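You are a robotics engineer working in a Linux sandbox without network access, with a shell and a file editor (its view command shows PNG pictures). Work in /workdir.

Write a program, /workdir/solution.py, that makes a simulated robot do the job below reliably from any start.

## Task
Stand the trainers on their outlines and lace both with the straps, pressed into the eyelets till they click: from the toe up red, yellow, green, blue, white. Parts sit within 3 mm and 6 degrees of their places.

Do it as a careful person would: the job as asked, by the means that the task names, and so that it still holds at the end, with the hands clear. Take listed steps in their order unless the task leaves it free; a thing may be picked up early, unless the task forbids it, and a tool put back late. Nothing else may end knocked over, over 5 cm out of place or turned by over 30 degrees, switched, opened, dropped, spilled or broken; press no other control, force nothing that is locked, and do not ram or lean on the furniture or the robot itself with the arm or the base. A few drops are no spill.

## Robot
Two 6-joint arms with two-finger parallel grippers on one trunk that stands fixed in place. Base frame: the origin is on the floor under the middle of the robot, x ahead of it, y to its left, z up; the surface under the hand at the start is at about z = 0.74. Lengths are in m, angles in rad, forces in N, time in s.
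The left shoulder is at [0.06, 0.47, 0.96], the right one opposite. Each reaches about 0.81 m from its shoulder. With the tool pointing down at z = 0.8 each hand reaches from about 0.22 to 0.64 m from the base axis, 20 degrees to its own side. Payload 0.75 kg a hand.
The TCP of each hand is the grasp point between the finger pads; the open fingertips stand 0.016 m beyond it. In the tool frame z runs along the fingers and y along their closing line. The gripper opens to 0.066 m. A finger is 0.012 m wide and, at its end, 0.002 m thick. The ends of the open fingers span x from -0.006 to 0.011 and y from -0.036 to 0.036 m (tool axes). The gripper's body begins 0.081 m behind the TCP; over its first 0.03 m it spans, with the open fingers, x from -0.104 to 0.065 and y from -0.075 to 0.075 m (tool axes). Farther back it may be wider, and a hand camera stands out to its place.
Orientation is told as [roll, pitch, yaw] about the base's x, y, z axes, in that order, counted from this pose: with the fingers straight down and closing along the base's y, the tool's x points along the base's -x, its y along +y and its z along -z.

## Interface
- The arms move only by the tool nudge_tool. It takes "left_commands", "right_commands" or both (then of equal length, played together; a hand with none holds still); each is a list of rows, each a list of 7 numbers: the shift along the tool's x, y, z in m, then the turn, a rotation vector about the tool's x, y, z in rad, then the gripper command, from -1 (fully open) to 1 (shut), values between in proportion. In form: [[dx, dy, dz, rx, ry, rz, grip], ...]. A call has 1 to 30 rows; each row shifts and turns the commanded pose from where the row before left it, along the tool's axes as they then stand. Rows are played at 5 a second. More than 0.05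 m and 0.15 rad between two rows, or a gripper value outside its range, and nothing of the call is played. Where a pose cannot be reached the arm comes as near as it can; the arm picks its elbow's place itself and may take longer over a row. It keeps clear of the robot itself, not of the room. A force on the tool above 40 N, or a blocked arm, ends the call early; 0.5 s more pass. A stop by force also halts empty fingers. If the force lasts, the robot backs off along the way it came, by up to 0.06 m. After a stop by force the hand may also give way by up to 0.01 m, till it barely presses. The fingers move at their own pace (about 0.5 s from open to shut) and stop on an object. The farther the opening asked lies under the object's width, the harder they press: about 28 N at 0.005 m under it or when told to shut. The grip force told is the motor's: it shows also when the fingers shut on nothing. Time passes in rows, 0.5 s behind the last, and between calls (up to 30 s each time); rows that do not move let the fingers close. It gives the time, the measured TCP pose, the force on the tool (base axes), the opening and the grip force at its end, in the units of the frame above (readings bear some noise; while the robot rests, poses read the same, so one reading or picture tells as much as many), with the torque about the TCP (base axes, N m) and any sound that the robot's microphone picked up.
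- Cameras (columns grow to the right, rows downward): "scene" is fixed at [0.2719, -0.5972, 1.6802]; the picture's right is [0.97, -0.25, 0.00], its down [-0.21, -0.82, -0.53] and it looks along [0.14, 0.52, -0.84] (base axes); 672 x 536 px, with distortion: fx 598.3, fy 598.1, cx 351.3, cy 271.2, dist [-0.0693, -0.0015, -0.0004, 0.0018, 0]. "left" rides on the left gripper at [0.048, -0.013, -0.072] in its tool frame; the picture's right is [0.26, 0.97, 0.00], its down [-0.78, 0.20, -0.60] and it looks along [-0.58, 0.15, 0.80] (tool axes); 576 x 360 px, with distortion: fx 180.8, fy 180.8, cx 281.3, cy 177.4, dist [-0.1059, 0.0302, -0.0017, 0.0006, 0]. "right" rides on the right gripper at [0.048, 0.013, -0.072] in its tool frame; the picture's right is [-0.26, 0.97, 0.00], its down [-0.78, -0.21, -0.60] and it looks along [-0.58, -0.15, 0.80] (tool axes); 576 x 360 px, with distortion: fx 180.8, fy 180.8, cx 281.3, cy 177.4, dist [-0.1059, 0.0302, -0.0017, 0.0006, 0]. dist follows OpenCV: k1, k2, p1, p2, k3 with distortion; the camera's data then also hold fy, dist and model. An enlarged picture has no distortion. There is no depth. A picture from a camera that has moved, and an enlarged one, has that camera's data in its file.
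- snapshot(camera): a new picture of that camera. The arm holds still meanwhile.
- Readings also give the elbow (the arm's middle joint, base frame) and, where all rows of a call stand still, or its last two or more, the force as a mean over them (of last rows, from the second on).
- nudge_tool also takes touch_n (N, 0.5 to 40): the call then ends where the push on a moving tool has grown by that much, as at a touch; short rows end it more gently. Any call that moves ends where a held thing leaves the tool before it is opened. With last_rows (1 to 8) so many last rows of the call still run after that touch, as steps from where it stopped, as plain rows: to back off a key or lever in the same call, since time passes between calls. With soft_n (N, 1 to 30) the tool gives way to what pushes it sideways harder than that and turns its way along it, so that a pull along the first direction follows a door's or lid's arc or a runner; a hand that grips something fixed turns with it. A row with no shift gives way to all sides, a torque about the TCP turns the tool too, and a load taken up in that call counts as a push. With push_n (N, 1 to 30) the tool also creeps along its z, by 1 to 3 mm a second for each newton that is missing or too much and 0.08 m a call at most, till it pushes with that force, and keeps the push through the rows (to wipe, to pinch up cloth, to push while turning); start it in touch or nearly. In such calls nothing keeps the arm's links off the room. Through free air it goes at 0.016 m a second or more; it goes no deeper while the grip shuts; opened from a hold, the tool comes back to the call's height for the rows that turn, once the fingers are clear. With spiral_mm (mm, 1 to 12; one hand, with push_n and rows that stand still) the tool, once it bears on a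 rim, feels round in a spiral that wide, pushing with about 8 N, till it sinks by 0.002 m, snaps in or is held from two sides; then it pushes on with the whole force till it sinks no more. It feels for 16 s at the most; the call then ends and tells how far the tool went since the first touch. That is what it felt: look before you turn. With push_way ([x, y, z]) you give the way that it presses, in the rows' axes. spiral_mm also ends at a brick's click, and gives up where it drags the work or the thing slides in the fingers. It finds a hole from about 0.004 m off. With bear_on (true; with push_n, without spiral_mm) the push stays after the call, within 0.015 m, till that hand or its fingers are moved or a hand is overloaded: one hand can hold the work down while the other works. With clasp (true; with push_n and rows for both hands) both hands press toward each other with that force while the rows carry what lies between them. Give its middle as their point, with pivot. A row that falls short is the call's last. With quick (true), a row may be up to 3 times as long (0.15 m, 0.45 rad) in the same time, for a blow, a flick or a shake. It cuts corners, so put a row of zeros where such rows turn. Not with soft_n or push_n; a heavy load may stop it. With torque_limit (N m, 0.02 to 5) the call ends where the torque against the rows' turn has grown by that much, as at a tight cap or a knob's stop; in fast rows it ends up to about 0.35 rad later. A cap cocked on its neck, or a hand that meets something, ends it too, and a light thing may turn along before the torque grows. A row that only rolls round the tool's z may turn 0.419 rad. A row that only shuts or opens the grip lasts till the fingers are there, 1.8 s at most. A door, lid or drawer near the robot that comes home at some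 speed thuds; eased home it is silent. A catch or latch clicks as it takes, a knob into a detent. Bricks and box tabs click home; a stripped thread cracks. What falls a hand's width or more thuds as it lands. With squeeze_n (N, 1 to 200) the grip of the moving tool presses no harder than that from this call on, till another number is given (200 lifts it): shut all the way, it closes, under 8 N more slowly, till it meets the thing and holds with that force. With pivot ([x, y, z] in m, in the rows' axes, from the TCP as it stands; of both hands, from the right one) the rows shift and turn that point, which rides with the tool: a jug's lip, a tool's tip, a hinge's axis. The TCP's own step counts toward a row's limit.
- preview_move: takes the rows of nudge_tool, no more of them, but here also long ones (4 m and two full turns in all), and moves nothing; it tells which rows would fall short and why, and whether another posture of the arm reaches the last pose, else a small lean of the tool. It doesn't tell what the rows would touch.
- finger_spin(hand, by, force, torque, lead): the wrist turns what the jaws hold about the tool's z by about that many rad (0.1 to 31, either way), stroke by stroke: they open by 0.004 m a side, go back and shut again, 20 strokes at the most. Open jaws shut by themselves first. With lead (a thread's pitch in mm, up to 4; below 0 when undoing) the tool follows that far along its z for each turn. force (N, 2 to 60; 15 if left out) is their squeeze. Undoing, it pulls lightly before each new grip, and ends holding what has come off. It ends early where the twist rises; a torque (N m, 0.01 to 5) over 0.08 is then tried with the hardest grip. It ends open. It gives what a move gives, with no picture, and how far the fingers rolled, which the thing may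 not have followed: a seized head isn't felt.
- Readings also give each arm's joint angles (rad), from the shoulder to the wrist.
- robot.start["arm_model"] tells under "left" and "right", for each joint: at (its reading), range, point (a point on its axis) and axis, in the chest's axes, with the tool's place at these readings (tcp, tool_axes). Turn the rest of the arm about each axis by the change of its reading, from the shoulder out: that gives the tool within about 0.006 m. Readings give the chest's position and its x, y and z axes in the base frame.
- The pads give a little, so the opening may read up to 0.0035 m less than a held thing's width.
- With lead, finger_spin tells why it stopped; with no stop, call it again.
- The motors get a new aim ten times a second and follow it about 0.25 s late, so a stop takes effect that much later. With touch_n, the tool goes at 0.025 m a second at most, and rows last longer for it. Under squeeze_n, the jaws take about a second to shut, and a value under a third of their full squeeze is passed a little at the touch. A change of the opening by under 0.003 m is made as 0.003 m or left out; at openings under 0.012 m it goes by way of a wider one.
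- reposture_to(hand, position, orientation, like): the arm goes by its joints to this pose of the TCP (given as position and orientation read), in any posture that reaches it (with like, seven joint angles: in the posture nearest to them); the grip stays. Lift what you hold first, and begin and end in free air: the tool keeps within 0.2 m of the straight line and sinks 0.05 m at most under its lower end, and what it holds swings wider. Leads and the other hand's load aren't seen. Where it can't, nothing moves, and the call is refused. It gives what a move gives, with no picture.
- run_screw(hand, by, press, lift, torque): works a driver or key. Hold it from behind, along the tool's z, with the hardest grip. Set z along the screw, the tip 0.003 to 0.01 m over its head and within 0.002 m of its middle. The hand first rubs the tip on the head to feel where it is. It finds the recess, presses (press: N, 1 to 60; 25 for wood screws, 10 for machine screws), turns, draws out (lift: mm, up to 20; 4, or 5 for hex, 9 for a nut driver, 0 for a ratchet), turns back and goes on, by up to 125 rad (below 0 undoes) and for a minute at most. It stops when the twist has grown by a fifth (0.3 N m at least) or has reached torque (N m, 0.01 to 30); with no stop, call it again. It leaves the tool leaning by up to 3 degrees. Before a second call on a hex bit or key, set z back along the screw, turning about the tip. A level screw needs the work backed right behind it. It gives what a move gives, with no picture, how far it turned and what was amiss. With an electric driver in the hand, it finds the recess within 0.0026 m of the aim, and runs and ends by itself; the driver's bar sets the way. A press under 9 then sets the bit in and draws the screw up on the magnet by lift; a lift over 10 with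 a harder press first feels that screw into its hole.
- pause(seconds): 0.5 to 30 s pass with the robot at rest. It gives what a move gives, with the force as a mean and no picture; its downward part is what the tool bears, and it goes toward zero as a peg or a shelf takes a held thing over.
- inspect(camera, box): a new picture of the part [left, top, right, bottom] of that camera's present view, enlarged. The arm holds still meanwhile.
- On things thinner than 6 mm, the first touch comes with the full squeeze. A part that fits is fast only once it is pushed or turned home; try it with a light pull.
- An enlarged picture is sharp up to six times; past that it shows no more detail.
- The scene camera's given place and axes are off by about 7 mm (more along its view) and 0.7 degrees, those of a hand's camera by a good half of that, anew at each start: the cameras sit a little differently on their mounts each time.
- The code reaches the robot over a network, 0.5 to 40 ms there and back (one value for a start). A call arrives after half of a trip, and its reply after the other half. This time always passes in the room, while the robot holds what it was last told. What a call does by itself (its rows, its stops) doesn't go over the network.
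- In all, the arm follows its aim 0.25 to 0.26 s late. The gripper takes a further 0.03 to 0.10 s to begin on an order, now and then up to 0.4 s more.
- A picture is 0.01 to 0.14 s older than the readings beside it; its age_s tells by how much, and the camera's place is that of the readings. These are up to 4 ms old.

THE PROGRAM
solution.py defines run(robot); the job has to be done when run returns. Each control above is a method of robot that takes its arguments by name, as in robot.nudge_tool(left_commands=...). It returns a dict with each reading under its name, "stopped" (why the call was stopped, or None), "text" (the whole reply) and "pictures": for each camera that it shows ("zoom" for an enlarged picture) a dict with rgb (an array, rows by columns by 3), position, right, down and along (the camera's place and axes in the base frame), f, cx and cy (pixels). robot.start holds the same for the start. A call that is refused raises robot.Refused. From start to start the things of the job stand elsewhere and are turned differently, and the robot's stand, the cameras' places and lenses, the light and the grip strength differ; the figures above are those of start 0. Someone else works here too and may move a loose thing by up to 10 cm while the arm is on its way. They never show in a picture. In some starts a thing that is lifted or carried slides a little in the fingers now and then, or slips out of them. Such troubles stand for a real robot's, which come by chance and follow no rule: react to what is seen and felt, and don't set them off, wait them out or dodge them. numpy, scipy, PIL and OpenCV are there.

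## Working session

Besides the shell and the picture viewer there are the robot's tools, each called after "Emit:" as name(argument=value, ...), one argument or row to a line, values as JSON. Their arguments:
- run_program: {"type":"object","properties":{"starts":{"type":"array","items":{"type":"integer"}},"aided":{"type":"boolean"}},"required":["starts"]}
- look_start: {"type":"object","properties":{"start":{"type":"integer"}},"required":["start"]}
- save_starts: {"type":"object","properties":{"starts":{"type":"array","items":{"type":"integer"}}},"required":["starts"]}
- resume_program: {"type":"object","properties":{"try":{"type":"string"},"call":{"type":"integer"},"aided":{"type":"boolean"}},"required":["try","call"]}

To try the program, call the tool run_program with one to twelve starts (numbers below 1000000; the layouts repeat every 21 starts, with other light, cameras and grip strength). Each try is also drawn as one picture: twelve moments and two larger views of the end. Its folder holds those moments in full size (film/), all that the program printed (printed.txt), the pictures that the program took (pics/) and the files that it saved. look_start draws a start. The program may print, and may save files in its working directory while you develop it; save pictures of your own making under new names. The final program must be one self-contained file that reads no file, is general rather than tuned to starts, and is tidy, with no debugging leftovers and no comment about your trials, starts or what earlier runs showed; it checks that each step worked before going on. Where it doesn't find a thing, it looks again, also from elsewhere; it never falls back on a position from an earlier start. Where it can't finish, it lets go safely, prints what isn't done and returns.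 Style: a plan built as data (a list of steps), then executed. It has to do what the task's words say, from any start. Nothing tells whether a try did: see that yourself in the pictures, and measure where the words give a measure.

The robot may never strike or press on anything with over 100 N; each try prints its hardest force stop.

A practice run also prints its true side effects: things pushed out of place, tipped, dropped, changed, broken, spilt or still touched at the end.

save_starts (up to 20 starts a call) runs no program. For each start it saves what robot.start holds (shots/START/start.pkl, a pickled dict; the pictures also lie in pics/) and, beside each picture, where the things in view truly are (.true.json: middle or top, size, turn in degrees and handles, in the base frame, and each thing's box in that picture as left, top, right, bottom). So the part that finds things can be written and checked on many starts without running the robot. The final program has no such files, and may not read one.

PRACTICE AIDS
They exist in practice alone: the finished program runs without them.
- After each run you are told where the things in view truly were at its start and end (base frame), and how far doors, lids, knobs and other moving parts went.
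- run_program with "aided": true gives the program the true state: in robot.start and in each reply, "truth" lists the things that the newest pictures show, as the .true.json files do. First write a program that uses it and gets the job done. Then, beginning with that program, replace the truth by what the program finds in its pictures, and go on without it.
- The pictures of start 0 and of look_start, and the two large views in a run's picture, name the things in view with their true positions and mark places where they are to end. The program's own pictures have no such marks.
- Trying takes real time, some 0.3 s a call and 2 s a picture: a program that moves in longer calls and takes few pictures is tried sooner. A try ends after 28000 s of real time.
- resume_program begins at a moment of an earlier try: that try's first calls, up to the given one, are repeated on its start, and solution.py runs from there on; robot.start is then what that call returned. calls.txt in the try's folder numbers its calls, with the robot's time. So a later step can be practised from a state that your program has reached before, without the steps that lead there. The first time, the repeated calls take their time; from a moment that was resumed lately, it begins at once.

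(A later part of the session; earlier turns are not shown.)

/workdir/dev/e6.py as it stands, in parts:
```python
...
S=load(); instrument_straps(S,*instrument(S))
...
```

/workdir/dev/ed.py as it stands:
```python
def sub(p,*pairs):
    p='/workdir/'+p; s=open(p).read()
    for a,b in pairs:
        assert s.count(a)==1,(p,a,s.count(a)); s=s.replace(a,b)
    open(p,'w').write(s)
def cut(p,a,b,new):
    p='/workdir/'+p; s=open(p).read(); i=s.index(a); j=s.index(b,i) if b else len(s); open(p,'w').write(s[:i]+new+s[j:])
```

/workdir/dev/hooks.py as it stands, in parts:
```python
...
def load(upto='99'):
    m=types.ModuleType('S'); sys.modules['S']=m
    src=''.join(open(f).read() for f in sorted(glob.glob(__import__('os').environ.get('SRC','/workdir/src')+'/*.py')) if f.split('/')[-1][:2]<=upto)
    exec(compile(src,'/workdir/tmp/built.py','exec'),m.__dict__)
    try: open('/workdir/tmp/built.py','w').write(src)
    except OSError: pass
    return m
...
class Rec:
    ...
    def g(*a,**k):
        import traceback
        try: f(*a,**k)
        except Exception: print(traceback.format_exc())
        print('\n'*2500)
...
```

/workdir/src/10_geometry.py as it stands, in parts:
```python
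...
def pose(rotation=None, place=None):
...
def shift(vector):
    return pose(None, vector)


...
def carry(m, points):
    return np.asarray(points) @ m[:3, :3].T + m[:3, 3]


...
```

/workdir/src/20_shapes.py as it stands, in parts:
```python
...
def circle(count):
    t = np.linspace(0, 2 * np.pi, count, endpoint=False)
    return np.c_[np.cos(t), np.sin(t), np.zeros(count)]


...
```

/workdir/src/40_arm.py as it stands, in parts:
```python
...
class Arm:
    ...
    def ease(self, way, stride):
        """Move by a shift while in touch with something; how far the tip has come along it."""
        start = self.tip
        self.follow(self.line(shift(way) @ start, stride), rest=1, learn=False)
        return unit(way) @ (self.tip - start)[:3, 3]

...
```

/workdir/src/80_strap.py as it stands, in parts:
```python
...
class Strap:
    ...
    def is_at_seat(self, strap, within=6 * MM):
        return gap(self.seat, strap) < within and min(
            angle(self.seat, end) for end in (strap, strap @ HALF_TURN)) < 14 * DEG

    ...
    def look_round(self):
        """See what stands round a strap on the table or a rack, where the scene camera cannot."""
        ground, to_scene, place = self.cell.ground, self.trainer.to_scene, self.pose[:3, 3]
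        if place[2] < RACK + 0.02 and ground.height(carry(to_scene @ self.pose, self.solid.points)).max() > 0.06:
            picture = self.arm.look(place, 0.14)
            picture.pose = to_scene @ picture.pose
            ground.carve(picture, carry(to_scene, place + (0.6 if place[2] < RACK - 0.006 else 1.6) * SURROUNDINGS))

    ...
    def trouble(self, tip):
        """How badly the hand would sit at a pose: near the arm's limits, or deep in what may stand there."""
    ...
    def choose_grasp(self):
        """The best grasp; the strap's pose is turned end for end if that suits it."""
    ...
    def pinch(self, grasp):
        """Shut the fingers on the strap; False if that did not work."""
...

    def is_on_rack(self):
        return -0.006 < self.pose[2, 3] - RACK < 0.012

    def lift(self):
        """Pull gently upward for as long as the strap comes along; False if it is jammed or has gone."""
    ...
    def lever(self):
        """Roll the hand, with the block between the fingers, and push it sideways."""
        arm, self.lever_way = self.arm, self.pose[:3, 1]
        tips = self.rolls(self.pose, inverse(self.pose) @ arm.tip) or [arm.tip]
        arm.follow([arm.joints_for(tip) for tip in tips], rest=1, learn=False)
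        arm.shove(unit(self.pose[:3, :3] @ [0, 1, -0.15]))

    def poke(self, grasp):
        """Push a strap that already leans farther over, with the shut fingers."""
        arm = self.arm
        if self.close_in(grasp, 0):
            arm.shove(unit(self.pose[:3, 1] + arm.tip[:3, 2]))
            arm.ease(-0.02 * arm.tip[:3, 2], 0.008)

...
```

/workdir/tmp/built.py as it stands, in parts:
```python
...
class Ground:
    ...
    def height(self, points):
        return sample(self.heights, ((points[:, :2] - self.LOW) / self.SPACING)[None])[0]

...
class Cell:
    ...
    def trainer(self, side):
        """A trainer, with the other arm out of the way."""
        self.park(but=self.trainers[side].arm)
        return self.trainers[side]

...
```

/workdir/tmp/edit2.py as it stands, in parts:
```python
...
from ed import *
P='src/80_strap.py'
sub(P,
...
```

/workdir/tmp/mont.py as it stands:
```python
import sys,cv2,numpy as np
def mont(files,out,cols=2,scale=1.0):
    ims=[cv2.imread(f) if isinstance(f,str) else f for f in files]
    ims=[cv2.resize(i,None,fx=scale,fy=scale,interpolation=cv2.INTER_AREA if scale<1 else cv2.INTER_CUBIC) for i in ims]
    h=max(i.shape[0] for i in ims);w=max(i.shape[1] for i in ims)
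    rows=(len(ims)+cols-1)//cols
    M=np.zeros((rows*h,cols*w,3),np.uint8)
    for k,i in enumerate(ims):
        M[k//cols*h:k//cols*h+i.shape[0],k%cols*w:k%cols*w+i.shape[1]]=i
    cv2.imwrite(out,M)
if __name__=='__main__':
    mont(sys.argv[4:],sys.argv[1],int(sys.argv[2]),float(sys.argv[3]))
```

```bash
cd /workdir; ls runs/075_start152 | grep -E "^ck|_4[0-2][0-9]s" | head -40; cat > tmp/t152.py <<'E'
import sys,glob,pickle; sys.path.insert(0,'/workdir/dev')
import e6; from e6 import *
c,k=pickle.load(open(glob.glob('/workdir/runs/075_start152/ck11*')[0],'rb'))
st=c.straps['right','yellow']; g=c.ground
h=g.heights; import cv2
ts=st.trainer.to_scene; p=S.carry(ts,np.array([0.426,0.364,0.744])); print(p)
i,j=((p[:2]-g.LOW)/g.SPACING).astype(int)
im=cv2.applyColorMap(np.uint8(h/0.15*255),cv2.COLORMAP_JET); cv2.circle(im,(i,j),2,(255,255,255),-1)
im=cv2.resize(im[j-40:j+40,i-40:i+40][::-1],None,fx=6,fy=6,interpolation=cv2.INTER_NEAREST)
sc=g.picture.rgb[...,::-1]; sc=cv2.resize(sc,(int(sc.shape[1]*480/sc.shape[0]),480),interpolation=cv2.INTER_AREA)
cv2.imwrite('/workdir/tmp/g152.png',np.hstack([im,sc]))
E
python3 tmp/t152.py
```

```text
ck01_call4_t4.40.pkl
ck02_call17_t12.60.pkl
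o139_403s_yellow_seek96.jpg
o140_410s_yellow_track52.jpg
o141_411s_yellow_track42.jpg
o142_417s_yellow_seek92.jpg
o143_422s_yellow_track97.jpg
o144_424s_yellow_track96.jpg
o145_425s_yellow_track95.jpgTraceback (most recent call last):
  File "/workdir/tmp/t152.py", line 3, in <module>
    c,k=pickle.load(open(glob.glob('/workdir/runs/075_start152/ck11*')[0],'rb'))
                         ~~~~~~~~~~~~~~~~~~~~~~~~~~~~~~~~~~~~~~~~~~~~~^^^
IndexError: list index out of range
```

View /workdir/tmp/g152.png

```text
The path /workdir/tmp/g152.png does not exist. Please provide a valid path.
```

```bash
cd /workdir; ls runs/075_start152 | grep -v "^o" ; ls runs/075_start152 | grep scene; python3 tmp/mont.py tmp/m.png 2 1 runs/075_start152/o142_417s_yellow_seek92.jpg runs/075_start152/o141_411s_yellow_track42.jpg runs/075_start152/o145_425s_yellow_track95.jpg $(ls runs/075_start152/*scene* | sed -n 3p); du -sh runs; df -h /workdir | tail -1
```

```text
calls.txt
ck01_call4_t4.40.pkl
ck02_call17_t12.60.pkl
film.png
moves.pkl
printed.txt
scene001.pkl
scene053.pkl
scene485.pkl
solution.py
o001_scene.jpg
o053_scene.jpg
o485_scene.jpg
scene001.pkl
scene053.pkl
scene485.pkl
18G	runs
/dev/vda        252G   20G   63G  24% /
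```

View /workdir/tmp/m.png

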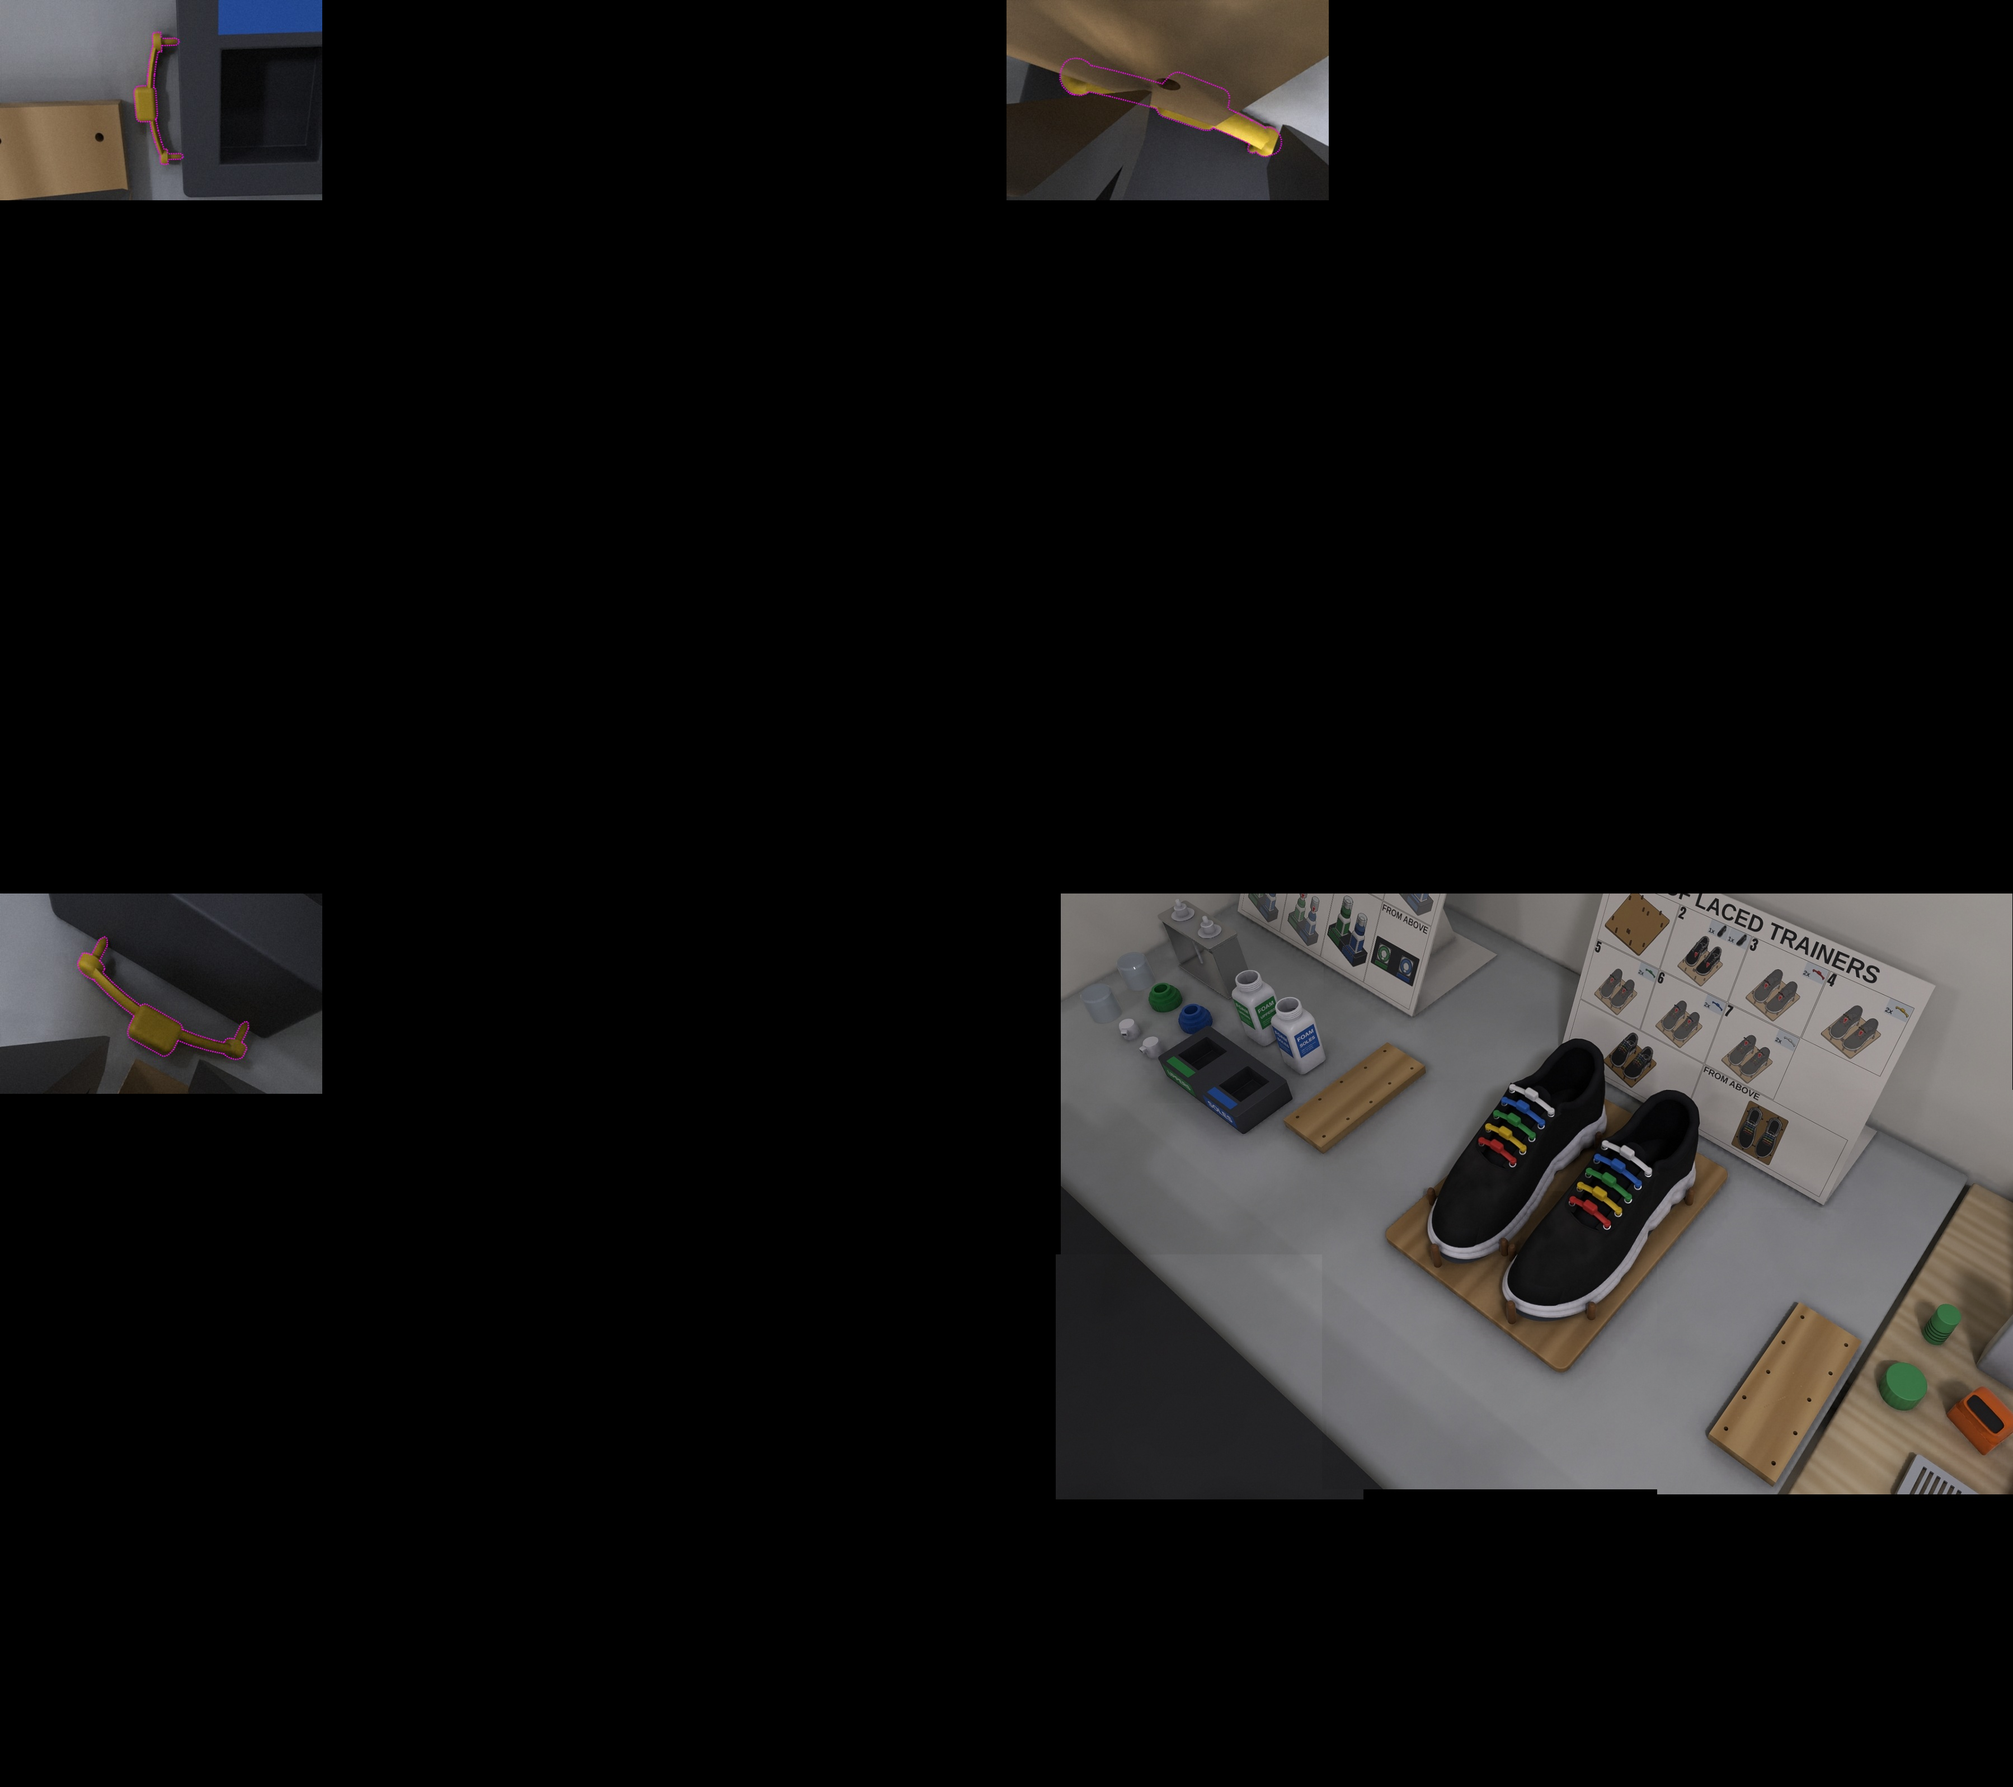

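```bash
cd /workdir; cat src/40_arm.py
```

```text
# -------------------------------------------------------------------- arms

MOVING_JOINTS = [0, 1, 3, 4, 5, 6]
AT_REST = np.diag([-1.0, 1, -1])
SCATTER = np.array([1.0, 1.8, 3.0, 3.5, 3.0, 3.5]) * 1e-3
STIFFNESS = np.array([150.0, 205, 205, 45, 50, 10])
ROOM = np.array([0.2, 0.1, 0.55, 0.3, 0.25, 0.25])
ROW_SHIFT, ROW_TURN, MOST_ROWS = 0.048, 0.145, 30


class Arm:
    """One arm: its kinematics, its calibration and what it was last told.

    Poses are true poses of the tip.  The joints' readings are off by constant
    angles, which are learned from pictures; they also trail their aim by a
    sag plus friction, which is learned from every free move.
    """

    def __init__(self, robot, name):
        self.robot, self.name = robot, name
        self.side = 1 if name == "left" else -1
        start = robot.start
        model = start["arm_model"][name]
        points = np.array(model["point"]) + start["chest position"]
        self.shoulder = points[1]
        ends = [points[1], points[3], points[5], np.add(model["tcp"], start["chest position"])]
        self.links = np.linalg.norm(np.diff(ends, axis=0), axis=1)
        upper = points[3] - points[1]
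        self.crank = np.arctan2(np.hypot(*upper[:2]), upper[2]) - model["at"][1]
        self.limits = np.array(model["range"])[MOVING_JOINTS].T + [[0.004], [-0.004]]
        self.limits[0, 2] = self.crank + 0.1
        self.limits[0, 4] = 0.1
        self.offsets, self.calibrated, self.clicks = np.zeros(6), False, 0
        self.parked = self.tip_at(np.array([-1.85 * self.side, -0.6, 2.35, 0, 0.95, 0]))
        self.note(start)
        self.aim = self.joints.copy()
        self.grip = -1.0
        self.lens = start["pictures"][name]
        self.mount = inverse(self.tip) @ camera_pose(self.lens)
        self.lag = np.array([[0, -8, 0, 0, 0, 0], [3, 17, 9, 6, 5, 5]]).T * 1e-3
        self.lag_doubt = np.array([np.diag([s, s / 2]) ** 2 for s in self.lag[:, 1]])

    def tool(self, q):
        turn = rot(Z * q[0])
        forearm = turn @ rot(Y * (q[1] + q[2]))
        hand = forearm @ rot(Z * q[3]) @ rot(Y * q[4]) @ rot(Z * q[5])
        ways = np.c_[turn @ rot(Y * (q[1] + self.crank))[:, 2], forearm[:, 2], hand[:, 2]]
        return pose(hand, self.shoulder + ways @ self.links)

    def solve(self, tool, least_bend=0.0):
        """Joint angles for a pose of the tool; the arm stretches toward what is too far."""
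        upper, fore, hand = self.links
        wrist = tool[:3, 3] - hand * tool[:3, 2] - self.shoulder
        bend = np.arccos(np.clip((wrist @ wrist - upper ** 2 - fore ** 2) / (2 * upper * fore), -1, np.cos(least_bend)))
        lean = (np.arctan2(np.hypot(*wrist[:2]), wrist[2])
                - np.arctan2(fore * np.sin(bend), upper + fore * np.cos(bend)))
        waist = np.arctan2(wrist[1], wrist[0])
        r = (rot(Z * waist) @ rot(Y * (lean + bend))).T @ tool[:3, :3]
        return np.array([waist, lean - self.crank, bend + self.crank, np.arctan2(r[1, 2], r[0, 2]),
                         np.arccos(np.clip(r[2, 2], -1, 1)), np.arctan2(r[2, 1], -r[2, 0])])

    def tip_at(self, joints):
        return self.tool(joints + self.offsets) @ TIP

    @property
    def tip(self):
        return self.tip_at(self.joints)

    def joints_for(self, tip):
        return self.solve(tip @ inverse(TIP)) - self.offsets

    def strain(self, tip):
        """How near a pose brings the joints to the ends of their ranges; infinite if beyond."""
        q = self.joints_for(tip)
        room = np.minimum(q - self.limits[0], self.limits[1] - q) / ROOM
        return (np.maximum(1 - room, 0) ** 2).sum() if room.min() > 0 else np.inf

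    def reaches(self, tip):
        return self.strain(tip) < np.inf

    def note(self, reply):
        turn = Rotation.from_euler("xyz", reply[self.name + "_orientation"]).as_matrix()
        self.joints = self.solve(pose(turn @ AT_REST, reply[self.name + "_position"]))
        self.opening = reply[self.name + "_gripper_width"]
        self.force = np.array(reply[self.name + "_contact_force"])
        heard = str(reply.get("heard"))
        self.clicks += heard.count("snap") - heard.count("pop")
        self.reply = reply

    def set_opening(self, opening):
        """Choose the opening that the next rows ask for."""
        self.grip = float(np.clip(1 - 2 * opening / FULL_OPENING, -1, 1))

    def rows_to(self, aims):
        """Rows that lead the commanded pose through these joint angles."""
        rows, last = [], self.aim
        for aim in aims:
            six = between(self.tool(last), self.tool(aim))
            parts = max(np.linalg.norm(six[:3]) / ROW_SHIFT, np.linalg.norm(six[3:]) / ROW_TURN)
            if parts > 1:
                self.aim, before = last, self.aim
                rows += self.rows_to(np.linspace(last, aim, int(parts) + 2)[1:])
                self.aim = before
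            else:
                rows.append([*map(float, six), self.grip])
            last = aim
        return rows

    def play(self, aims, **options):
        """Send the arm through these aims and return the last reply."""
        rows = self.rows_to(aims)
        for first in range(0, len(rows), MOST_ROWS):
            reply = self.robot.nudge_tool(
                **{self.name + "_commands": rows[first:first + MOST_ROWS]}, **options)
            self.note(reply)
            if self.has_lost_aim():
                self.regain_aim()
                return dict(reply, stopped="a pose was out of reach")
            if reply["stopped"]:
                self.aim = self.joints
                return reply
        self.aim = np.array(aims[-1])
        return reply

    def has_lost_aim(self):
        """Whether a row has fallen short, or the elbow has gone through the straight position."""
        return "out of reach" in self.reply["text"] or self.reply[self.name + "_joint angles"][3] < self.crank - 0.02

    def regain_aim(self):
        """Name the commanded pose anew: just above the hand, with the elbow bent."""
        self.aim = self.joints
        aim = self.solve(shift(Z * 0.02) @ self.tool(self.joints), 0.5)
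        above = self.tool(aim)
        try:
            self.note(self.robot.reposture_to(
                hand=self.name, position=above[:3, 3].tolist(), like=np.insert(aim, 2, 0).tolist(),
                orientation=Rotation.from_matrix(above[:3, :3] @ AT_REST).as_euler("xyz").tolist()))
        except self.robot.Refused:
            return
        self.aim = aim

    def follow(self, path, rest=0, learn=True, **options):
        """Move the joints along a path, leading each by as much as it trails."""
        start, last, aims = self.joints, self.joints, []
        for q in path:
            way = np.where(abs(q - last) * len(path) > [4e-4, 4e-4, 6e-4, 3e-3, 1e-3, 3e-3],
                           np.sign(q - last), 0)
            aims.append(np.clip(q + self.lag[:, 0] + way * self.lag[:, 1], *self.limits))
            pace, last = abs(q - last), q
        reply = self.play(aims + aims[-1:] * rest, **options)
        if learn and not reply["stopped"]:
            self.learn_lag(way, pace * 0.5 ** rest, self.joints - start, path[-1] - start)
        return reply

    def learn_lag(self, way, pace, moved, wanted):
        travel = np.linalg.norm(moved)
        for j in range(6):
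            size = self.lag[j, 1]
            self.lag_doubt[j] += np.diag([0.12 + min(travel, 1) * 0.6, 0.06 + min(travel, 1) * 0.2]) ** 2 * size ** 2
            if way[j]:
                trail = self.aim[j] - self.joints[j]
                if abs(wanted[j]) > 1e-3 and moved[j] / wanted[j] < 0.25:
                    trail += way[j] * 0.12 * size
                h = np.array([1, way[j]])
                gain = self.lag_doubt[j] @ h / (h @ self.lag_doubt[j] @ h + (SCATTER[j] + 0.1 * pace[j]) ** 2)
                self.lag[j] += gain * (trail - h @ self.lag[j])
                self.lag_doubt[j] -= np.outer(gain, h @ self.lag_doubt[j])
                self.lag[j, 1] = np.clip(self.lag[j, 1], 1.5e-3, 0.03)

    def line(self, target, stride=0.03, start=None):
        """Joint angles along the straight way to a pose."""
        start = self.tip if start is None else start
        six = between(start, target)
        count = int(max(np.linalg.norm(six[:3]) / stride, np.linalg.norm(six[3:]) / 0.13)) + 1
        return [self.joints_for(start @ step(six * k / count)) for k in range(1, count + 1)]

    def swing(self, target, start=None):
        """Joint angles along the way to a pose on which all joints turn evenly."""
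        first = self.joints if start is None else self.joints_for(start)
        last = self.joints_for(target)
        marks = [self.tool(q) for q in np.linspace(first, last, 9)]
        count = max(max(gap(a, b) / 0.042, angle(a, b) / 0.135) for a, b in zip(marks, marks[1:]))
        return list(np.linspace(first, last, int(8 * count) + 2)[1:])

    def move(self, *targets, stride=0.03, rest=1, **options):
        """Go straight through these poses."""
        path, start = [], self.tip
        for target in targets:
            if not self.reaches(target):
                raise Failed(f"the {self.name} arm cannot reach there")
            path += self.line(target, stride, start)
            start = target
        return self.follow(path, rest, **options)

    def raised(self, tip):
        """The pose straight above this one at which the hand clears all that stands."""
        lowest = min(carry(tip, HAND)[:, 2].min(), tip[2, 3])
        return shift(Z * max(CLEAR - lowest, 0)) @ tip

    def way_to(self, target):
        """Joint angles along the way up, across and down to a pose; in between, the elbow stays bent."""
        up, over = self.raised(self.tip), self.raised(target)
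        path = self.line(up, 0.04) if gap(up, self.tip) > 0.005 else []
        path += path[-1:] + [self.joints_for(self.raised(self.tip_at(q))) for q in self.swing(over, up)]
        if gap(over, target) > 0.005:
            path += path[-1:] + self.line(target, 0.035, over)
        path = np.clip(path, *self.limits)
        for k, q in enumerate(path):
            least = min(self.crank + 0.35, self.joints[2] + 0.06 * (k + 1), path[-1, 2] + 0.06 * (len(path) - k - 1))
            if q[2] < least:
                q[:] = self.solve(self.tool(q), least - self.crank)
        return list(np.clip(path, *self.limits))

    def is_free(self, target, *further):
        """Whether the way to a pose, and on through further ones, keeps clear of the robot itself."""
        way = self.way_to(target)
        tools = [self.tool(q) for q in (self.aim, *way[::-max(len(way) // 8, 1)][::-1],
                                        *map(self.joints_for, further))]
        rows = [[*map(float, between(a, b)), self.grip] for a, b in zip(tools, tools[1:])]
        return "fall short" not in self.robot.preview_move(**{self.name + "_commands": rows})["text"]

    def travel(self, target):
        """Go up, across and down to a pose; near full stretch, friction alone may stop a move."""
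        if not self.reaches(target):
            raise Failed(f"the {self.name} arm cannot reach there")
        for _ in range(5):
            start = self.tip
            away = (target - start)[:3, 3]
            near = angle(start, target) < 0.3 and (np.linalg.norm(away) < 0.06 or np.hypot(*away[:2]) < 0.015)
            stopped = self.follow(self.line(target) if near else self.way_to(target), rest=1)["stopped"]
            if not stopped or "held thing" in stopped:
                return
            if gap(start, self.tip) < 2 * MM:
                break
        raise Failed("a move was stopped: " + stopped)

    def ease(self, way, stride):
        """Move by a shift while in touch with something; how far the tip has come along it."""
        start = self.tip
        self.follow(self.line(shift(way) @ start, stride), rest=1, learn=False)
        return unit(way) @ (self.tip - start)[:3, 3]

    def rest(self):
        """Stay where the hand is, without pressing on anything."""
        self.play([self.joints + self.lag[:, 0]])

    def release(self):
        """Open the fingers a little and draw them back."""
        self.rest()
        self.work_fingers(max(self.opening, 0.012) + 0.009)
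        self.ease(-0.025 * self.tip[:3, 2], 0.008)

    def holds(self):
        return self.grip == 1 and self.opening > MM

    def let_go(self):
        """Lower whatever the fingers hold till it rests, and release it."""
        if self.grip == 1:
            for _ in range(25 if self.holds() else 0):
                if self.ease(-0.012 * Z, 0.006) < 0.004:
                    break
            self.release()

    def leads_for(self, force, joints):
        """By how much the aims must lead the joints for the tip to push with a force."""
        here = self.tip_at(joints)[:3, 3]
        levers = np.array([self.tip_at(joints + d)[:3, 3] - here for d in np.eye(6) * 1e-4]) / 1e-4
        return levers @ force / STIFFNESS

    def shove(self, way):
        """Push harder and harder, short of the arm's stop, till what the tip bears on gives a little."""
        aim, start, force = self.aim, self.tip, 8.0
        for _ in range(10):
            if self.play([aim + self.leads_for(way * force, self.joints)] * 2)["stopped"]:
                force *= 0.8
            else:
                self.note(self.robot.pause(seconds=0.5 + force / 8))
                force = min(force + np.clip(0.6 * (35 - np.linalg.norm(self.force)), -6, 7), 36)
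            if gap(self.tip, start) > 0.006:
                break
        self.rest()

    def work_fingers(self, opening):
        """Open or shut without moving; the jolt of a finger's first touch may halt them."""
        self.set_opening(opening)
        for _ in range(3):
            if not self.play([self.aim])["stopped"]:
                return

    def view(self, point, tilt, azimuth, distance, roll=0.0, lead=17 * DEG):
        """Bring the camera to see a point along a slanted way, by lead clear of the tool's axis."""
        for more in np.arange(0, 50, 5) * DEG:
            way = downward(tilt + more, azimuth)
            turn = frame(way, heading(azimuth + 90 * DEG + roll), point)[:3, :3] @ rot(Y * lead)
            view = pose(turn, point - way * distance - turn @ self.mount[:3, 3])
            view = shift(way * gap(view, self.raised(view)) / way[2]) @ view
            if self.strain(view) < 0.3 and self.is_free(view):
                self.travel(view)
                return True
        return False

    def look(self, points, margin=0.01):
        """An enlarged picture of these points from the hand's camera."""
        data = enlarge(self.robot, self.name, self.lens, self.tip @ self.mount, points, margin)
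        picture = Picture(data, self.tip @ self.mount, self.joints)
        picture.hide(finger_solid(self.opening, 0.045), self.tip)
        return picture


def enlarge(robot, camera, lens, where, points, margin):
    """The camera's data and enlarged picture for a box round these points."""
    local = carry(inverse(where), np.reshape(points, (-1, 3)))
    local = np.vstack([local + margin * d for d in (X, -X, Y, -Y)])
    local[:, 2] = np.maximum(local[:, 2], np.linalg.norm(local[:, :2], axis=1) / 2)
    matrix = np.array([[lens["f"], 0, lens["cx"]], [0, lens.get("fy", lens["f"]), lens["cy"]], [0, 0, 1]])
    uv = cv2.projectPoints(local, np.zeros(3), np.zeros(3), matrix,
                           np.asarray(lens.get("dist", np.zeros(5)), float))[0].reshape(-1, 2)
    size = np.array(lens["rgb"].shape[1::-1])
    low, high = np.clip(uv.min(0), 0, size), np.clip(uv.max(0), 0, size)
    half = size / 2 * np.clip(((high - low) / size).max(), 1 / 6, 1)
    middle = np.clip((low + high) / 2, half, size - half)
    box = [int(round(v)) for v in (*(middle - half), *(middle + half))]
    return robot.inspect(camera=camera, box=box)["pictures"]["zoom"]


def survey(robot):
    """The workspace as the scene camera shows it, pieced together from enlarged pictures."""
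    lens = robot.start["pictures"]["scene"]
    where, tile = camera_pose(lens), np.array(lens["rgb"].shape[1::-1])
    f = np.linalg.norm(where[:3, 3] - WORKSPACE.mean(0)) / (0.7 * MM)
    local = carry(inverse(where), lattice(*WORKSPACE, 0.02))
    uv = local[:, :2] / local[:, 2:] * f
    low, size = uv.min(0), np.ptp(uv, axis=0).astype(int)
    rgb, hidden = np.zeros((*size[::-1], 3), np.uint8), np.ones(size[::-1], np.uint8)
    part = size / np.ceil(size / (0.97 * tile))
    for corner in np.unique(np.minimum((uv - low) // part, np.round(size / part) - 1), axis=0):
        edges = (low + part * (corner + lattice([-0.05] * 2, [1.05] * 2, 2))) / f
        data = enlarge(robot, "scene", lens, where, carry(where, np.c_[edges, np.ones(4)]), 0)
        zoom = f / data["f"]
        warp = np.c_[np.eye(2) * zoom, -low - zoom * np.array([data["cx"], data["cy"]])]
        covered = cv2.warpAffine(np.full(tile[::-1], 255, np.uint8), warp, size) == 255
        rgb[covered], hidden[covered] = cv2.warpAffine(data["rgb"], warp, size)[covered], 0
    picture = Picture(dict(rgb=rgb, f=f, cx=-low[0], cy=-low[1]), where)
    picture.hidden = hidden
    return picture


def together(*moves):
    """Lead both arms through their paths at once; each move is (arm, path)."""
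    plans = {arm: [q + arm.lag[:, 0] for q in path] for arm, path in moves}
    rows = {arm: arm.rows_to(aims) for arm, aims in plans.items()}
    count = max(map(len, rows.values())) + 2
    for arm in rows:
        rows[arm] += [[0.0] * 6 + [arm.grip]] * (count - len(rows[arm]))
    for first in range(0, count, MOST_ROWS):
        reply = arm.robot.nudge_tool(**{arm.name + "_commands": rows[arm][first:first + MOST_ROWS]
                                        for arm in rows})
        for arm in rows:
            arm.note(reply)
            reply = dict(reply, heard=None)
            arm.aim = arm.joints if reply["stopped"] else plans[arm][-1]
        if any(arm.has_lost_aim() for arm in rows):
            for arm in rows:
                arm.regain_aim()
            return
        if reply["stopped"]:
            return
```

```bash
cd /workdir; cat src/70_trainer.py; cat dev/e24.py
```

```text
# ---------------------------------------------------------------- trainers

class Trainer:
    """One trainer, its outline, and the arm on its side, in whose eyes both are known."""

    def __init__(self, cell, arm):
        self.cell, self.arm = cell, arm
        self.name = "right trainer" if arm.side > 0 else "left trainer"
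        self.eyelets, self.outline = Eyelets(arm.side > 0), Outline(arm.side > 0)
        self.middle = self.eyelets.points.mean(0)
        self.pose = self.place = self.place_in_scene = self.outline_fits = self.grasp = None
        self.seats = {colour: flat(*pair.mean(0) + Z * SEAT_HEIGHT, 90 * DEG)
                      for colour, pair in zip(COLOURS, self.eyelets.pairs)}
        self.laced = []

    def outline_on(self, board):
        return board @ shift(Y * self.arm.side * OUTLINES_APART / 2)

    def fit_outline(self, guess):
        """The outline as the hand's camera sees it, if it is about where the guess has it."""
        picture = self.arm.look(carry(guess, self.outline.points), 0.025)
        for reach in (0.03, 0.008):
            fit = Fit(picture, self.outline, "paint", guess, spread(20, 4), reach, 0.05)
            guess = fit.pose
        return fit if fit.support > 0.75 and fit.count > 80 else None

    def find_outline(self):
        """Measure the outline from several sides, which also calibrates the arm."""
        guess = in_scene = self.outline_on(self.cell.board)
        fits, inward = [], -self.arm.side * DEG
        for reach in (0.012, 0.004):
            in_scene = Fit(self.cell.scene, self.outline, "paint", in_scene,
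                           spread([8, 8, 0.1], [0.1, 0.1, 3]), reach, 0.05).pose
        for tilt, azimuth, distance, roll in ((25, 40, 0.25, 70), (35, 35, 0.27, 0), (30, 10, 0.33, -40),
                                              (45, 0, 0.3, 0), (40, 20, 0.33, 30), (50, 10, 0.27, -20)):
            if not self.arm.view(guess[:3, 3], tilt * DEG, azimuth * inward, distance, roll * inward, 24 * DEG):
                continue
            fit = self.fit_outline(guess)
            if not fit and not fits:
                board = spot_board(self.arm.look(guess[:3, 3], 0.2))
                fit = None if board is None else self.fit_outline(self.outline_on(board))
            if fit:
                fits.append(fit)
                guess = learn_offsets(self.arm, fits, [])
            if len(fits) == 4:
                break
        if len(fits) < 2:
            raise Failed(f"the outline of the {self.name} was not seen")
        self.place, self.place_in_scene, self.outline_fits = guess, in_scene, fits

    def fit(self, picture, guess, doubt):
        """Fit the eyelets that the straps laced so far leave in view."""
        picture = copy(picture)
        for colour in self.laced:
            picture.hide(STRAPS[colour], guess @ self.seats[colour])
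        return fit_eyelets(picture, self.eyelets, guess, doubt)

    def track(self, guess, doubt=spread(5, 3)):
        """The trainer's pose by its eyelets, if it is still about where it was."""
        fit = self.fit(self.arm.look(carry(guess, self.eyelets.points), 0.016), guess, doubt)
        return fit if fit.support > 0.7 - 0.03 * len(self.laced) and fit.count > 100 - 16 * len(self.laced) else None

    def find(self):
        """Find the trainer afresh: where it last was, else by the scene camera, else by looking round."""
        def beside(x, y):
            return shift(Z * (TABLE - BOARD)) @ self.place @ shift([x, self.arm.side * y, 0])

        def hints():
            yield self.pose
            for afresh in (False, True):
                seen = spot_eyelets(self.cell.survey(afresh), self.eyelets,
                                    carry(self.to_scene @ beside(0, 0.14), self.middle), 0.19)
                yield None if seen is None else inverse(self.to_scene) @ seen
            for x, y in ((0, 0.14), (-0.12, 0.14), (0, 0), (0, 0.26), (-0.12, 0.26)):
                yield beside(x, y)

        def guesses(near):
            if self.laced:
                yield self.pose
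            for radius in (0.075, 0.15):
                yield find_eyelets(self.arm.look(near, radius), self.eyelets, near, radius + 0.04)

        for hint in hints():
            if hint is None:
                continue
            near = carry(hint, self.middle)
            if not self.arm.view(near, 35 * DEG, np.clip(yaw_of(hint), -40 * DEG, 40 * DEG), 0.19):
                continue
            for guess in guesses(near):
                is_own = guess is not None and self.arm.side * between(self.place, guess)[1] > -0.06
                fit = self.track(guess, spread(10, 8)) if is_own else None
                if fit:
                    self.pose = fit.pose
                    return fit
        raise Failed(f"the {self.name} was not found")

    @property
    def to_scene(self):
        """What turns a pose as this arm knows it into one as the scene camera sees it."""
        return self.place_in_scene @ inverse(self.place)

    def is_home(self):
        """Whether it stands flat between its pegs, which leave it under 2 mm of play."""
        off = between(self.place, self.pose)
        return (np.hypot(*off[:2]) < 8 * MM and abs(off[2]) < 6 * MM
                and np.hypot(*off[3:5]) < (1.7 + 0.3 * len(self.laced)) * DEG and abs(off[5]) < 3 * DEG)

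    def view(self):
        """Bring the camera over the straps; False if it cannot get there."""
        self.arm.set_opening(FULL_OPENING)
        return self.arm.view(carry(self.pose, self.middle), 25 * DEG, 0, 0.15)

    def way_home(self):
        """The shift that would set it in the very middle of its outline."""
        return (carry(self.place, self.middle) - carry(self.pose, self.middle)) * [1, 1, 0]

    def take(self):
        """Pinch the nearer eyelet flap over the trainer's middle; False if it had moved."""
        arm = self.arm
        grasps = [frame(downward(tilt * DEG, 0), Y, [0.014, arm.side * 0.0297, 0.096]) for tilt in (30, 20, 10, 40)]
        self.grasp = min(grasps, key=lambda grasp: sum(
            arm.strain(shift(Z * height) @ where @ grasp) for where in (self.pose, self.place) for height in (0, 0.06)))
        arm.set_opening(0.027)
        for back, go in ((0.04, arm.travel), (0.026, arm.move), (0.016, arm.move)):
            go(self.pose @ self.grasp @ shift(-Z * back))
            fit = self.track(self.pose)
            if not fit:
                return False
            self.pose = fit.pose
            if back < 0.03 and np.hypot(*between(self.pose @ self.grasp, arm.tip)[:2]) < 2 * MM:
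                break
        arm.move(self.pose @ self.grasp @ shift(Z * MM), stride=0.004, learn=False)
        arm.work_fingers(0)
        fit = self.track(self.pose)
        if not fit or not 0.0145 < arm.opening < 0.024:
            return False
        self.pose = fit.pose
        off = between(self.pose @ self.grasp, arm.tip)
        return abs(off[0]) < 6 * MM and off[2] > -4 * MM

    def carry_to(self, where, stride=0.012, **options):
        """Move the held trainer to a pose and see how it sits then; False if it has slipped."""
        arm = self.arm
        held = inverse(arm.tip) @ self.pose
        arm.move(where @ inverse(held), stride=stride, **options)
        fit = self.track(arm.tip @ held, spread(5, 5)) if arm.opening > 0.012 else None
        if fit:
            self.pose = fit.pose
        return fit is not None

    def set_down(self):
        """Lift the held trainer over the pegs and lower it between them; False if it slipped."""
        over = 0.052
        level = flat(*self.pose[:2, 3], BOARD + over, yaw_of(self.pose))
        if not (self.carry_to(shift(Z * 0.02) @ self.pose, 0.006) and self.carry_to(level)
                and self.carry_to(shift(Z * over) @ self.place, 0.02)):
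            return False
        for x, y in ((-0.5, 0), (-0.5, 3), (-0.5, -3), (-3.5, 0), (2.5, 0)):
            aim = self.place @ shift([x * MM, y * MM, 0])
            for height in (0.044, 0.038, 0.033, 0.028):
                if not self.carry_to(shift(Z * height) @ aim, 0.004):
                    return False
                off = between(aim, self.pose)
                if np.hypot(*off[:2]) < 1.3 * MM and abs(off[5]) < 0.4 * DEG:
                    break
            if not self.carry_to(shift(-Z * 0.006) @ aim, 0.005, learn=False):
                return False
            if between(self.place, self.pose)[2] < 6 * MM:
                return True
            if not self.carry_to(shift(Z * over) @ self.place, 0.008):
                return False
        return False

    def let_go(self):
        arm = self.arm
        arm.rest()
        arm.work_fingers(0.027)
        arm.ease(-0.035 * arm.tip[:3, 2], 0.012)

    def measure(self):
        """Find the outline and the trainer, and calibrate the arm by both."""
        self.find_outline()
        fit = self.find()
        self.place = learn_offsets(self.arm, self.outline_fits, [fit])
        self.pose = self.arm.tip @ self.arm.mount @ inverse(fit.picture.pose) @ fit.pose

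    def stand(self):
        """Stand the trainer on its outline."""
        for _ in range(4):
            self.arm.set_opening(FULL_OPENING)
            self.find()
            if self.is_home():
                return
            lag = self.arm.lag.copy()
            if self.take():
                self.set_down()
            self.arm.lag = lag
            self.let_go()
        raise Failed(f"the {self.name} is not on its outline")


from e6 import *
@guarded
def run(robot):
    f=glob.glob('/workdir/runs/062_start46/ck13*')[0]; c,k=pickle.load(open(f,'rb')); attach(c,Rec(robot))
    for a in c.arms.values(): a.note(dict(robot.start,heard=None)); a.set_opening(a.opening); a.regain_aim()
    c.arms['right'].clicks-=1
    LIMIT[0]=robot.start['t']+400
    try: print(S.carry_out(c,*S.PLAN[k]))
    except Stop: print('too long')
```

```bash
cd /workdir; grep -n "def circle" -A4 src/10_geometry.py; python3 - <<'E'
import sys; sys.path.insert(0,'dev')
from ed import *
sub('src/80_strap.py',
('''    def take(self):
        """Pinch the strap and, unless it stands in its eyelets, lift it; False if that did not work."""
        grasp = self.choose_grasp()
        tip = self.pose @ grasp.tip
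        if grasp in POKES:
            self.poke(grasp)
        if grasp in POKES or not self.pinch(grasp):
            self.tried.append(tip)
            return False
        self.disturbed = True
        if grasp in FORKS and self.jams > 1:
            self.lever()
        return self.is_at_seat(self.pose) or self.lift()
''','''    def drag(self, grasp):
        """Draw a strap that is hard to get at over the table, toward open ground."""
        def clutter(way):
            passed = [carry(self.trainer.to_scene @ shift(way * part) @ self.pose, self.solid.points)
                      for part in (0.3, 0.6, 1)]
            return (self.cell.ground.height(np.vstack(passed)).mean()
                    + 0.002 * self.trouble(shift(way) @ self.pose @ grasp.tip))

        start = self.arm.tip
        self.arm.ease(min(0.035 * circle(16), key=clutter), 0.006)
        self.pose = shift((self.arm.tip - start)[:3, 3] * [1, 1, 0]) @ self.pose

    def take(self):
        """Pinch the strap and, unless it stands in its eyelets, lift it; False if that did not work."""
        grasp = self.choose_grasp()
        tip, jams = self.pose @ grasp.tip, self.jams
        if grasp in POKES:
            self.poke(grasp)
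        pinched = grasp not in POKES and self.pinch(grasp)
        if len(self.tried) > 2 and self.is_on_table() and self.arm.grip == 1:
            self.drag(grasp)
        if pinched:
            self.disturbed = True
            if grasp in FORKS and self.jams > 1:
                self.lever()
            if self.is_at_seat(self.pose) or self.lift():
                return True
        if self.jams == jams:
            self.tried.append(tip)
        return False
'''),
('''    def is_on_rack(self):
''','''    def is_on_table(self):
        return self.pose[2, 3] < RACK - 0.006

    def is_on_rack(self):
'''),
("(0.6 if place[2] < RACK - 0.006 else 1.6)","(0.6 if self.is_on_table() else 1.6)"))
sub('src/70_trainer.py',("which leave it under 2 mm of play","which leave it about 2 mm of play"))
E
cat dev/tracer.py | sed -n 40,100p; grep -n "^17 \|^ *17[: ]" runs/075_start152/calls.txt | head -3; awk 'NR>=340 && NR<=420' runs/075_start152/calls.txt | cut -c1-60 | grep -n "41[0-9]\.\|40[0-9]\." | head -20
```

```text
def gname(S,g):
    z=g.held[:3,2]; y=g.held[:3,1]
    kind='poke' if g in S.POKES else 'fork' if g in S.FORKS else 'pin' if g.width<.003 else 'band' if g.width<.004 else 'ends' if abs(y[0])>.9 else 'hgt' if abs(y[2])>.9 else 'wid'
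    return f"{'L' if g.laces else 'S'}-{kind} slant{np.degrees(np.arctan2(-z[1],-z[2])):.0f} lean{np.degrees(np.arcsin(z[0])):.0f} flip{np.sign(y.sum()):.0f} askew{np.degrees(S.angle(g.held,g.tip)):.0f}"
def where(S,p): return f'{p[:3,3].round(3)} yaw{np.degrees(S.yaw_of(p)):.0f} up{p[:3,2].round(2)}'
def instrument_straps(S,wrap,ov):
    last={'g':S.GRASPS['red'][0]}
    init=S.Fit.__init__
    def finit(f,picture,shape,stuff,*a,**k):
        init(f,picture,shape,stuff,*a,**k)
        if stuff in S.COLOURS:
            if last.get('fit') is None or last['fit'].picture is not picture or f.support>=last['fit'].support: last['fit']=f
    S.Fit.__init__=finit
    def show(s,name):
        f=last.pop('fit',None)
        if f is None: return 'nofit'
        h=f.picture.hidden; f.picture.hidden=0*h
        ov(f.picture,[(s.solid,f.pose)],f'{s.colour}_{name}{f.support*100:.0f}'); f.picture.hidden=h
        return f'sup {f.support:.2f}/{f.count}'
    wrap(S.Strap,'scene_hints',lambda r,s,a:(last.pop('fit',0),f'{s.name} {[list(p[:2].round(3)) for p in r[:4]]}'.replace('np.float64',''))[1])
    wrap(S,'has_ends',lambda r,*a:None if r else 'False')
    wrap(S.Strap,'confirm',lambda r,s,p,g:f'{r} {show(s,"seek")} '+where(S,s.pose if r else g[0]))
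    wrap(S.Strap,'seek_near',lambda r,s,p,*a:None if r else f'False {p.round(3)}')
    pinch=S.Strap.close_in
    def pin(s,g,o):
        last['g']=g; k=s.kerbs.intrusion(S.carry(s.pose@g.tip,S.FINGER_ENDS[g.width]))*1e3 if s.kerbs and g.width else -99
        print(f'   grasp {gname(S,g)} trouble {s.trouble(s.pose@g.tip):.2f} kerb {k:.1f} jams {s.jams}'); return pinch(s,g,o)
    S.Strap.close_in=pin
    wrap(S.Arm,'shove',lambda r,a,w:f'{w.round(2)} F{a.force}')
    wrap(S.Strap,'track',lambda r,s:f'{r} {show(s,"track")} '+six(S,s.pose@last["g"].tip,s.arm.tip))
    def hold(r,s,*a,**k):
        last['h']=f'{r is not None} w{s.arm.opening*1e3:.1f} {show(s,"hold")} '+six(S,S.inverse(last["g"].held),S.inverse(s.held))
        if 'also' not in k: return last['h']
    wrap(S.Strap,'check_hold',hold)
    wrap(S.Arm,'is_free',lambda r,a,t,*x:None if r else f'False {where(S,t)}')
    wrap(S.Arm,'ease',lambda r,a,w,s:f'{w[2]*1e3:.0f} -> {r*1e3:.1f}' if abs(w[2])>1.5*(abs(w[0])+abs(w[1])) else None)
    for n in ('pinch','lift','lever','withstands_pull'): wrap(S.Strap,n,lambda r,s,*g:f'{r} w{s.arm.opening*1e3:.1f}')
    wrap(S.Strap,'put_aside',lambda r,s:f'{r} {where(S,s.pose)}')
    wrap(S.Strap,'measure',lambda r,s:'None' if r is None else f'{(r[:3]*1e3).round(1)} {np.degrees(r[3:]).round(1)} {"shoe" if s.eyelets_seen else "BLIND"} '+six(S,s.trainer.place,s.trainer.pose)+' hold '+last['h'])
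    for n in ('thread','press'): wrap(S.Strap,n,lambda r,s,*a:f'{r} '+six(S,s.seat,s.arm.tip@S.inverse(s.held))+f' F{s.arm.force}')
    def seated(r,s,*a):
        f=last.get('fit'); return f'{s.colour} {r} '+six(S,s.seat,f.pose)+' '+show(s,'seated')
    wrap(S.Strap,'is_seated',seated)
    wrap(S.Trainer,'way_home',lambda r,t:f'{(r[:2]*1e3).round(1)}')
    wrap(S.Cell,'mend',lambda r,c,side:f'MEND {side} done {c.trainers[side].laced}')
    wrap(S.Cell,'missing',lambda r,c,side:f'{side} {r} clicks {[t.arm.clicks for t in c.trainers.values()]}')
17:17 12.6 s pause
21:360 402.9 s nudge_tool
22:361 403.0 s inspect
23:362 403.4 s inspect
24:363 403.5 s inspect
25:364 404.7 s preview_move
26:365 410.3 s nudge_tool
27:366 410.3 s inspect
28:367 411.4 s nudge_tool
29:368 411.5 s inspect
30:369 411.8 s preview_move
31:370 417.3 s nudge_tool
32:371 417.3 s inspect
33:372 417.7 s inspect
34:373 417.8 s inspect
35:374 418.6 s preview_move
```

```bash
cd /workdir; sed -i "s/for n in ('pinch','lift','lever','withstands_pull')/for n in ('pinch','lift','lever','withstands_pull','drag')/" dev/tracer.py; cat > solution.py <<'E'
import sys; sys.path.insert(0,'/workdir/dev'); import e6
def run(robot): e6.run(robot,7)
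E
sed -n 1,60p dev/hooks.py | grep -n "start" 
```

```text
31:        s.start=unpack(s.old[0][2]) if replay else robot.start
32:        s.put('start',{},s.start)
```

Emit:
resume_program(
  try="075_start152",
  call=17,
)

```text
start 152: the program ran to its end; ended at 167 s after 196 calls; force stops 4, the hardest at 40 N; side effects: none; picture: runs/076_start152/film.png
truly, at the start (base frame, m): washed left trainer middle [0.592, -0.227, 0.801], turned 90.0 degrees; washed right trainer middle [0.588, 0.183, 0.801], turned 90.0 degrees; red lace strap middle [0.68, -0.34, 0.744], turned -115.0 degrees; yellow lace strap middle [0.605, -0.363, 0.757], turned -90.0 degrees; green lace strap middle [0.385, -0.236, 0.744], turned -45.0 degrees; blue lace strap middle [0.512, -0.359, 0.758], turned -96.0 degrees; white lace strap middle [0.485, -0.363, 0.757], turned -90.0 degrees; red lace strap middle [0.666, 0.317, 0.744], turned -172.0 degrees; yellow lace strap middle [0.388, 0.356, 0.744], turned -154.0 degrees; green lace strap middle [0.623, 0.379, 0.744], turned -180.0 degrees; blue lace strap middle [0.352, 0.25, 0.744], turned 124.0 degrees; white lace strap middle [0.525, 0.303, 0.757], turned -90.0 degrees; tongue of the washed left trainer middle [0.593, -0.229, 0.828], turned to -0.0 degrees (shut 0.0, open 50.0); tongue of the washed right trainer middle [0.59, 0.184, 0.828], turned to -0.0 degrees (shut 0.0, open 50.0); pleated air filter middle [0.435, -0.53, 0.75], turned -90.0 degrees
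truly, at the end (base frame, m): washed left trainer middle [0.632, -0.22, 0.801], turned 95.0 degrees; washed right trainer middle [0.588, 0.183, 0.801], turned 90.0 degrees; red lace strap middle [0.68, -0.34, 0.744], turned -115.0 degrees; yellow lace strap middle [0.605, -0.363, 0.757], turned -90.0 degrees; green lace strap middle [0.385, -0.236, 0.744], turned -45.0 degrees; blue lace strap middle [0.512, -0.359, 0.758], turned -96.0 degrees; white lace strap middle [0.485, -0.363, 0.757], turned -90.0 degrees; red lace strap middle [0.666, 0.317, 0.744], turned -172.0 degrees; yellow lace strap middle [0.388, 0.356, 0.744], turned -154.0 degrees; green lace strap middle [0.623, 0.379, 0.744], turned -180.0 degrees; blue lace strap middle [0.352, 0.25, 0.744], turned 124.0 degrees; white lace strap middle [0.525, 0.303, 0.757], turned -90.0 degrees
truly, parts that move: tongue of the washed left trainer turns from 0 (shut) to 50 (open) degrees: -0 at the start, -0 to -0 on the way, -0 at the end; tongue of the washed right trainer turns from 0 (shut) to 50 (open) degrees: -0 at the start, -0 to -0 on the way, -0 at the end
```

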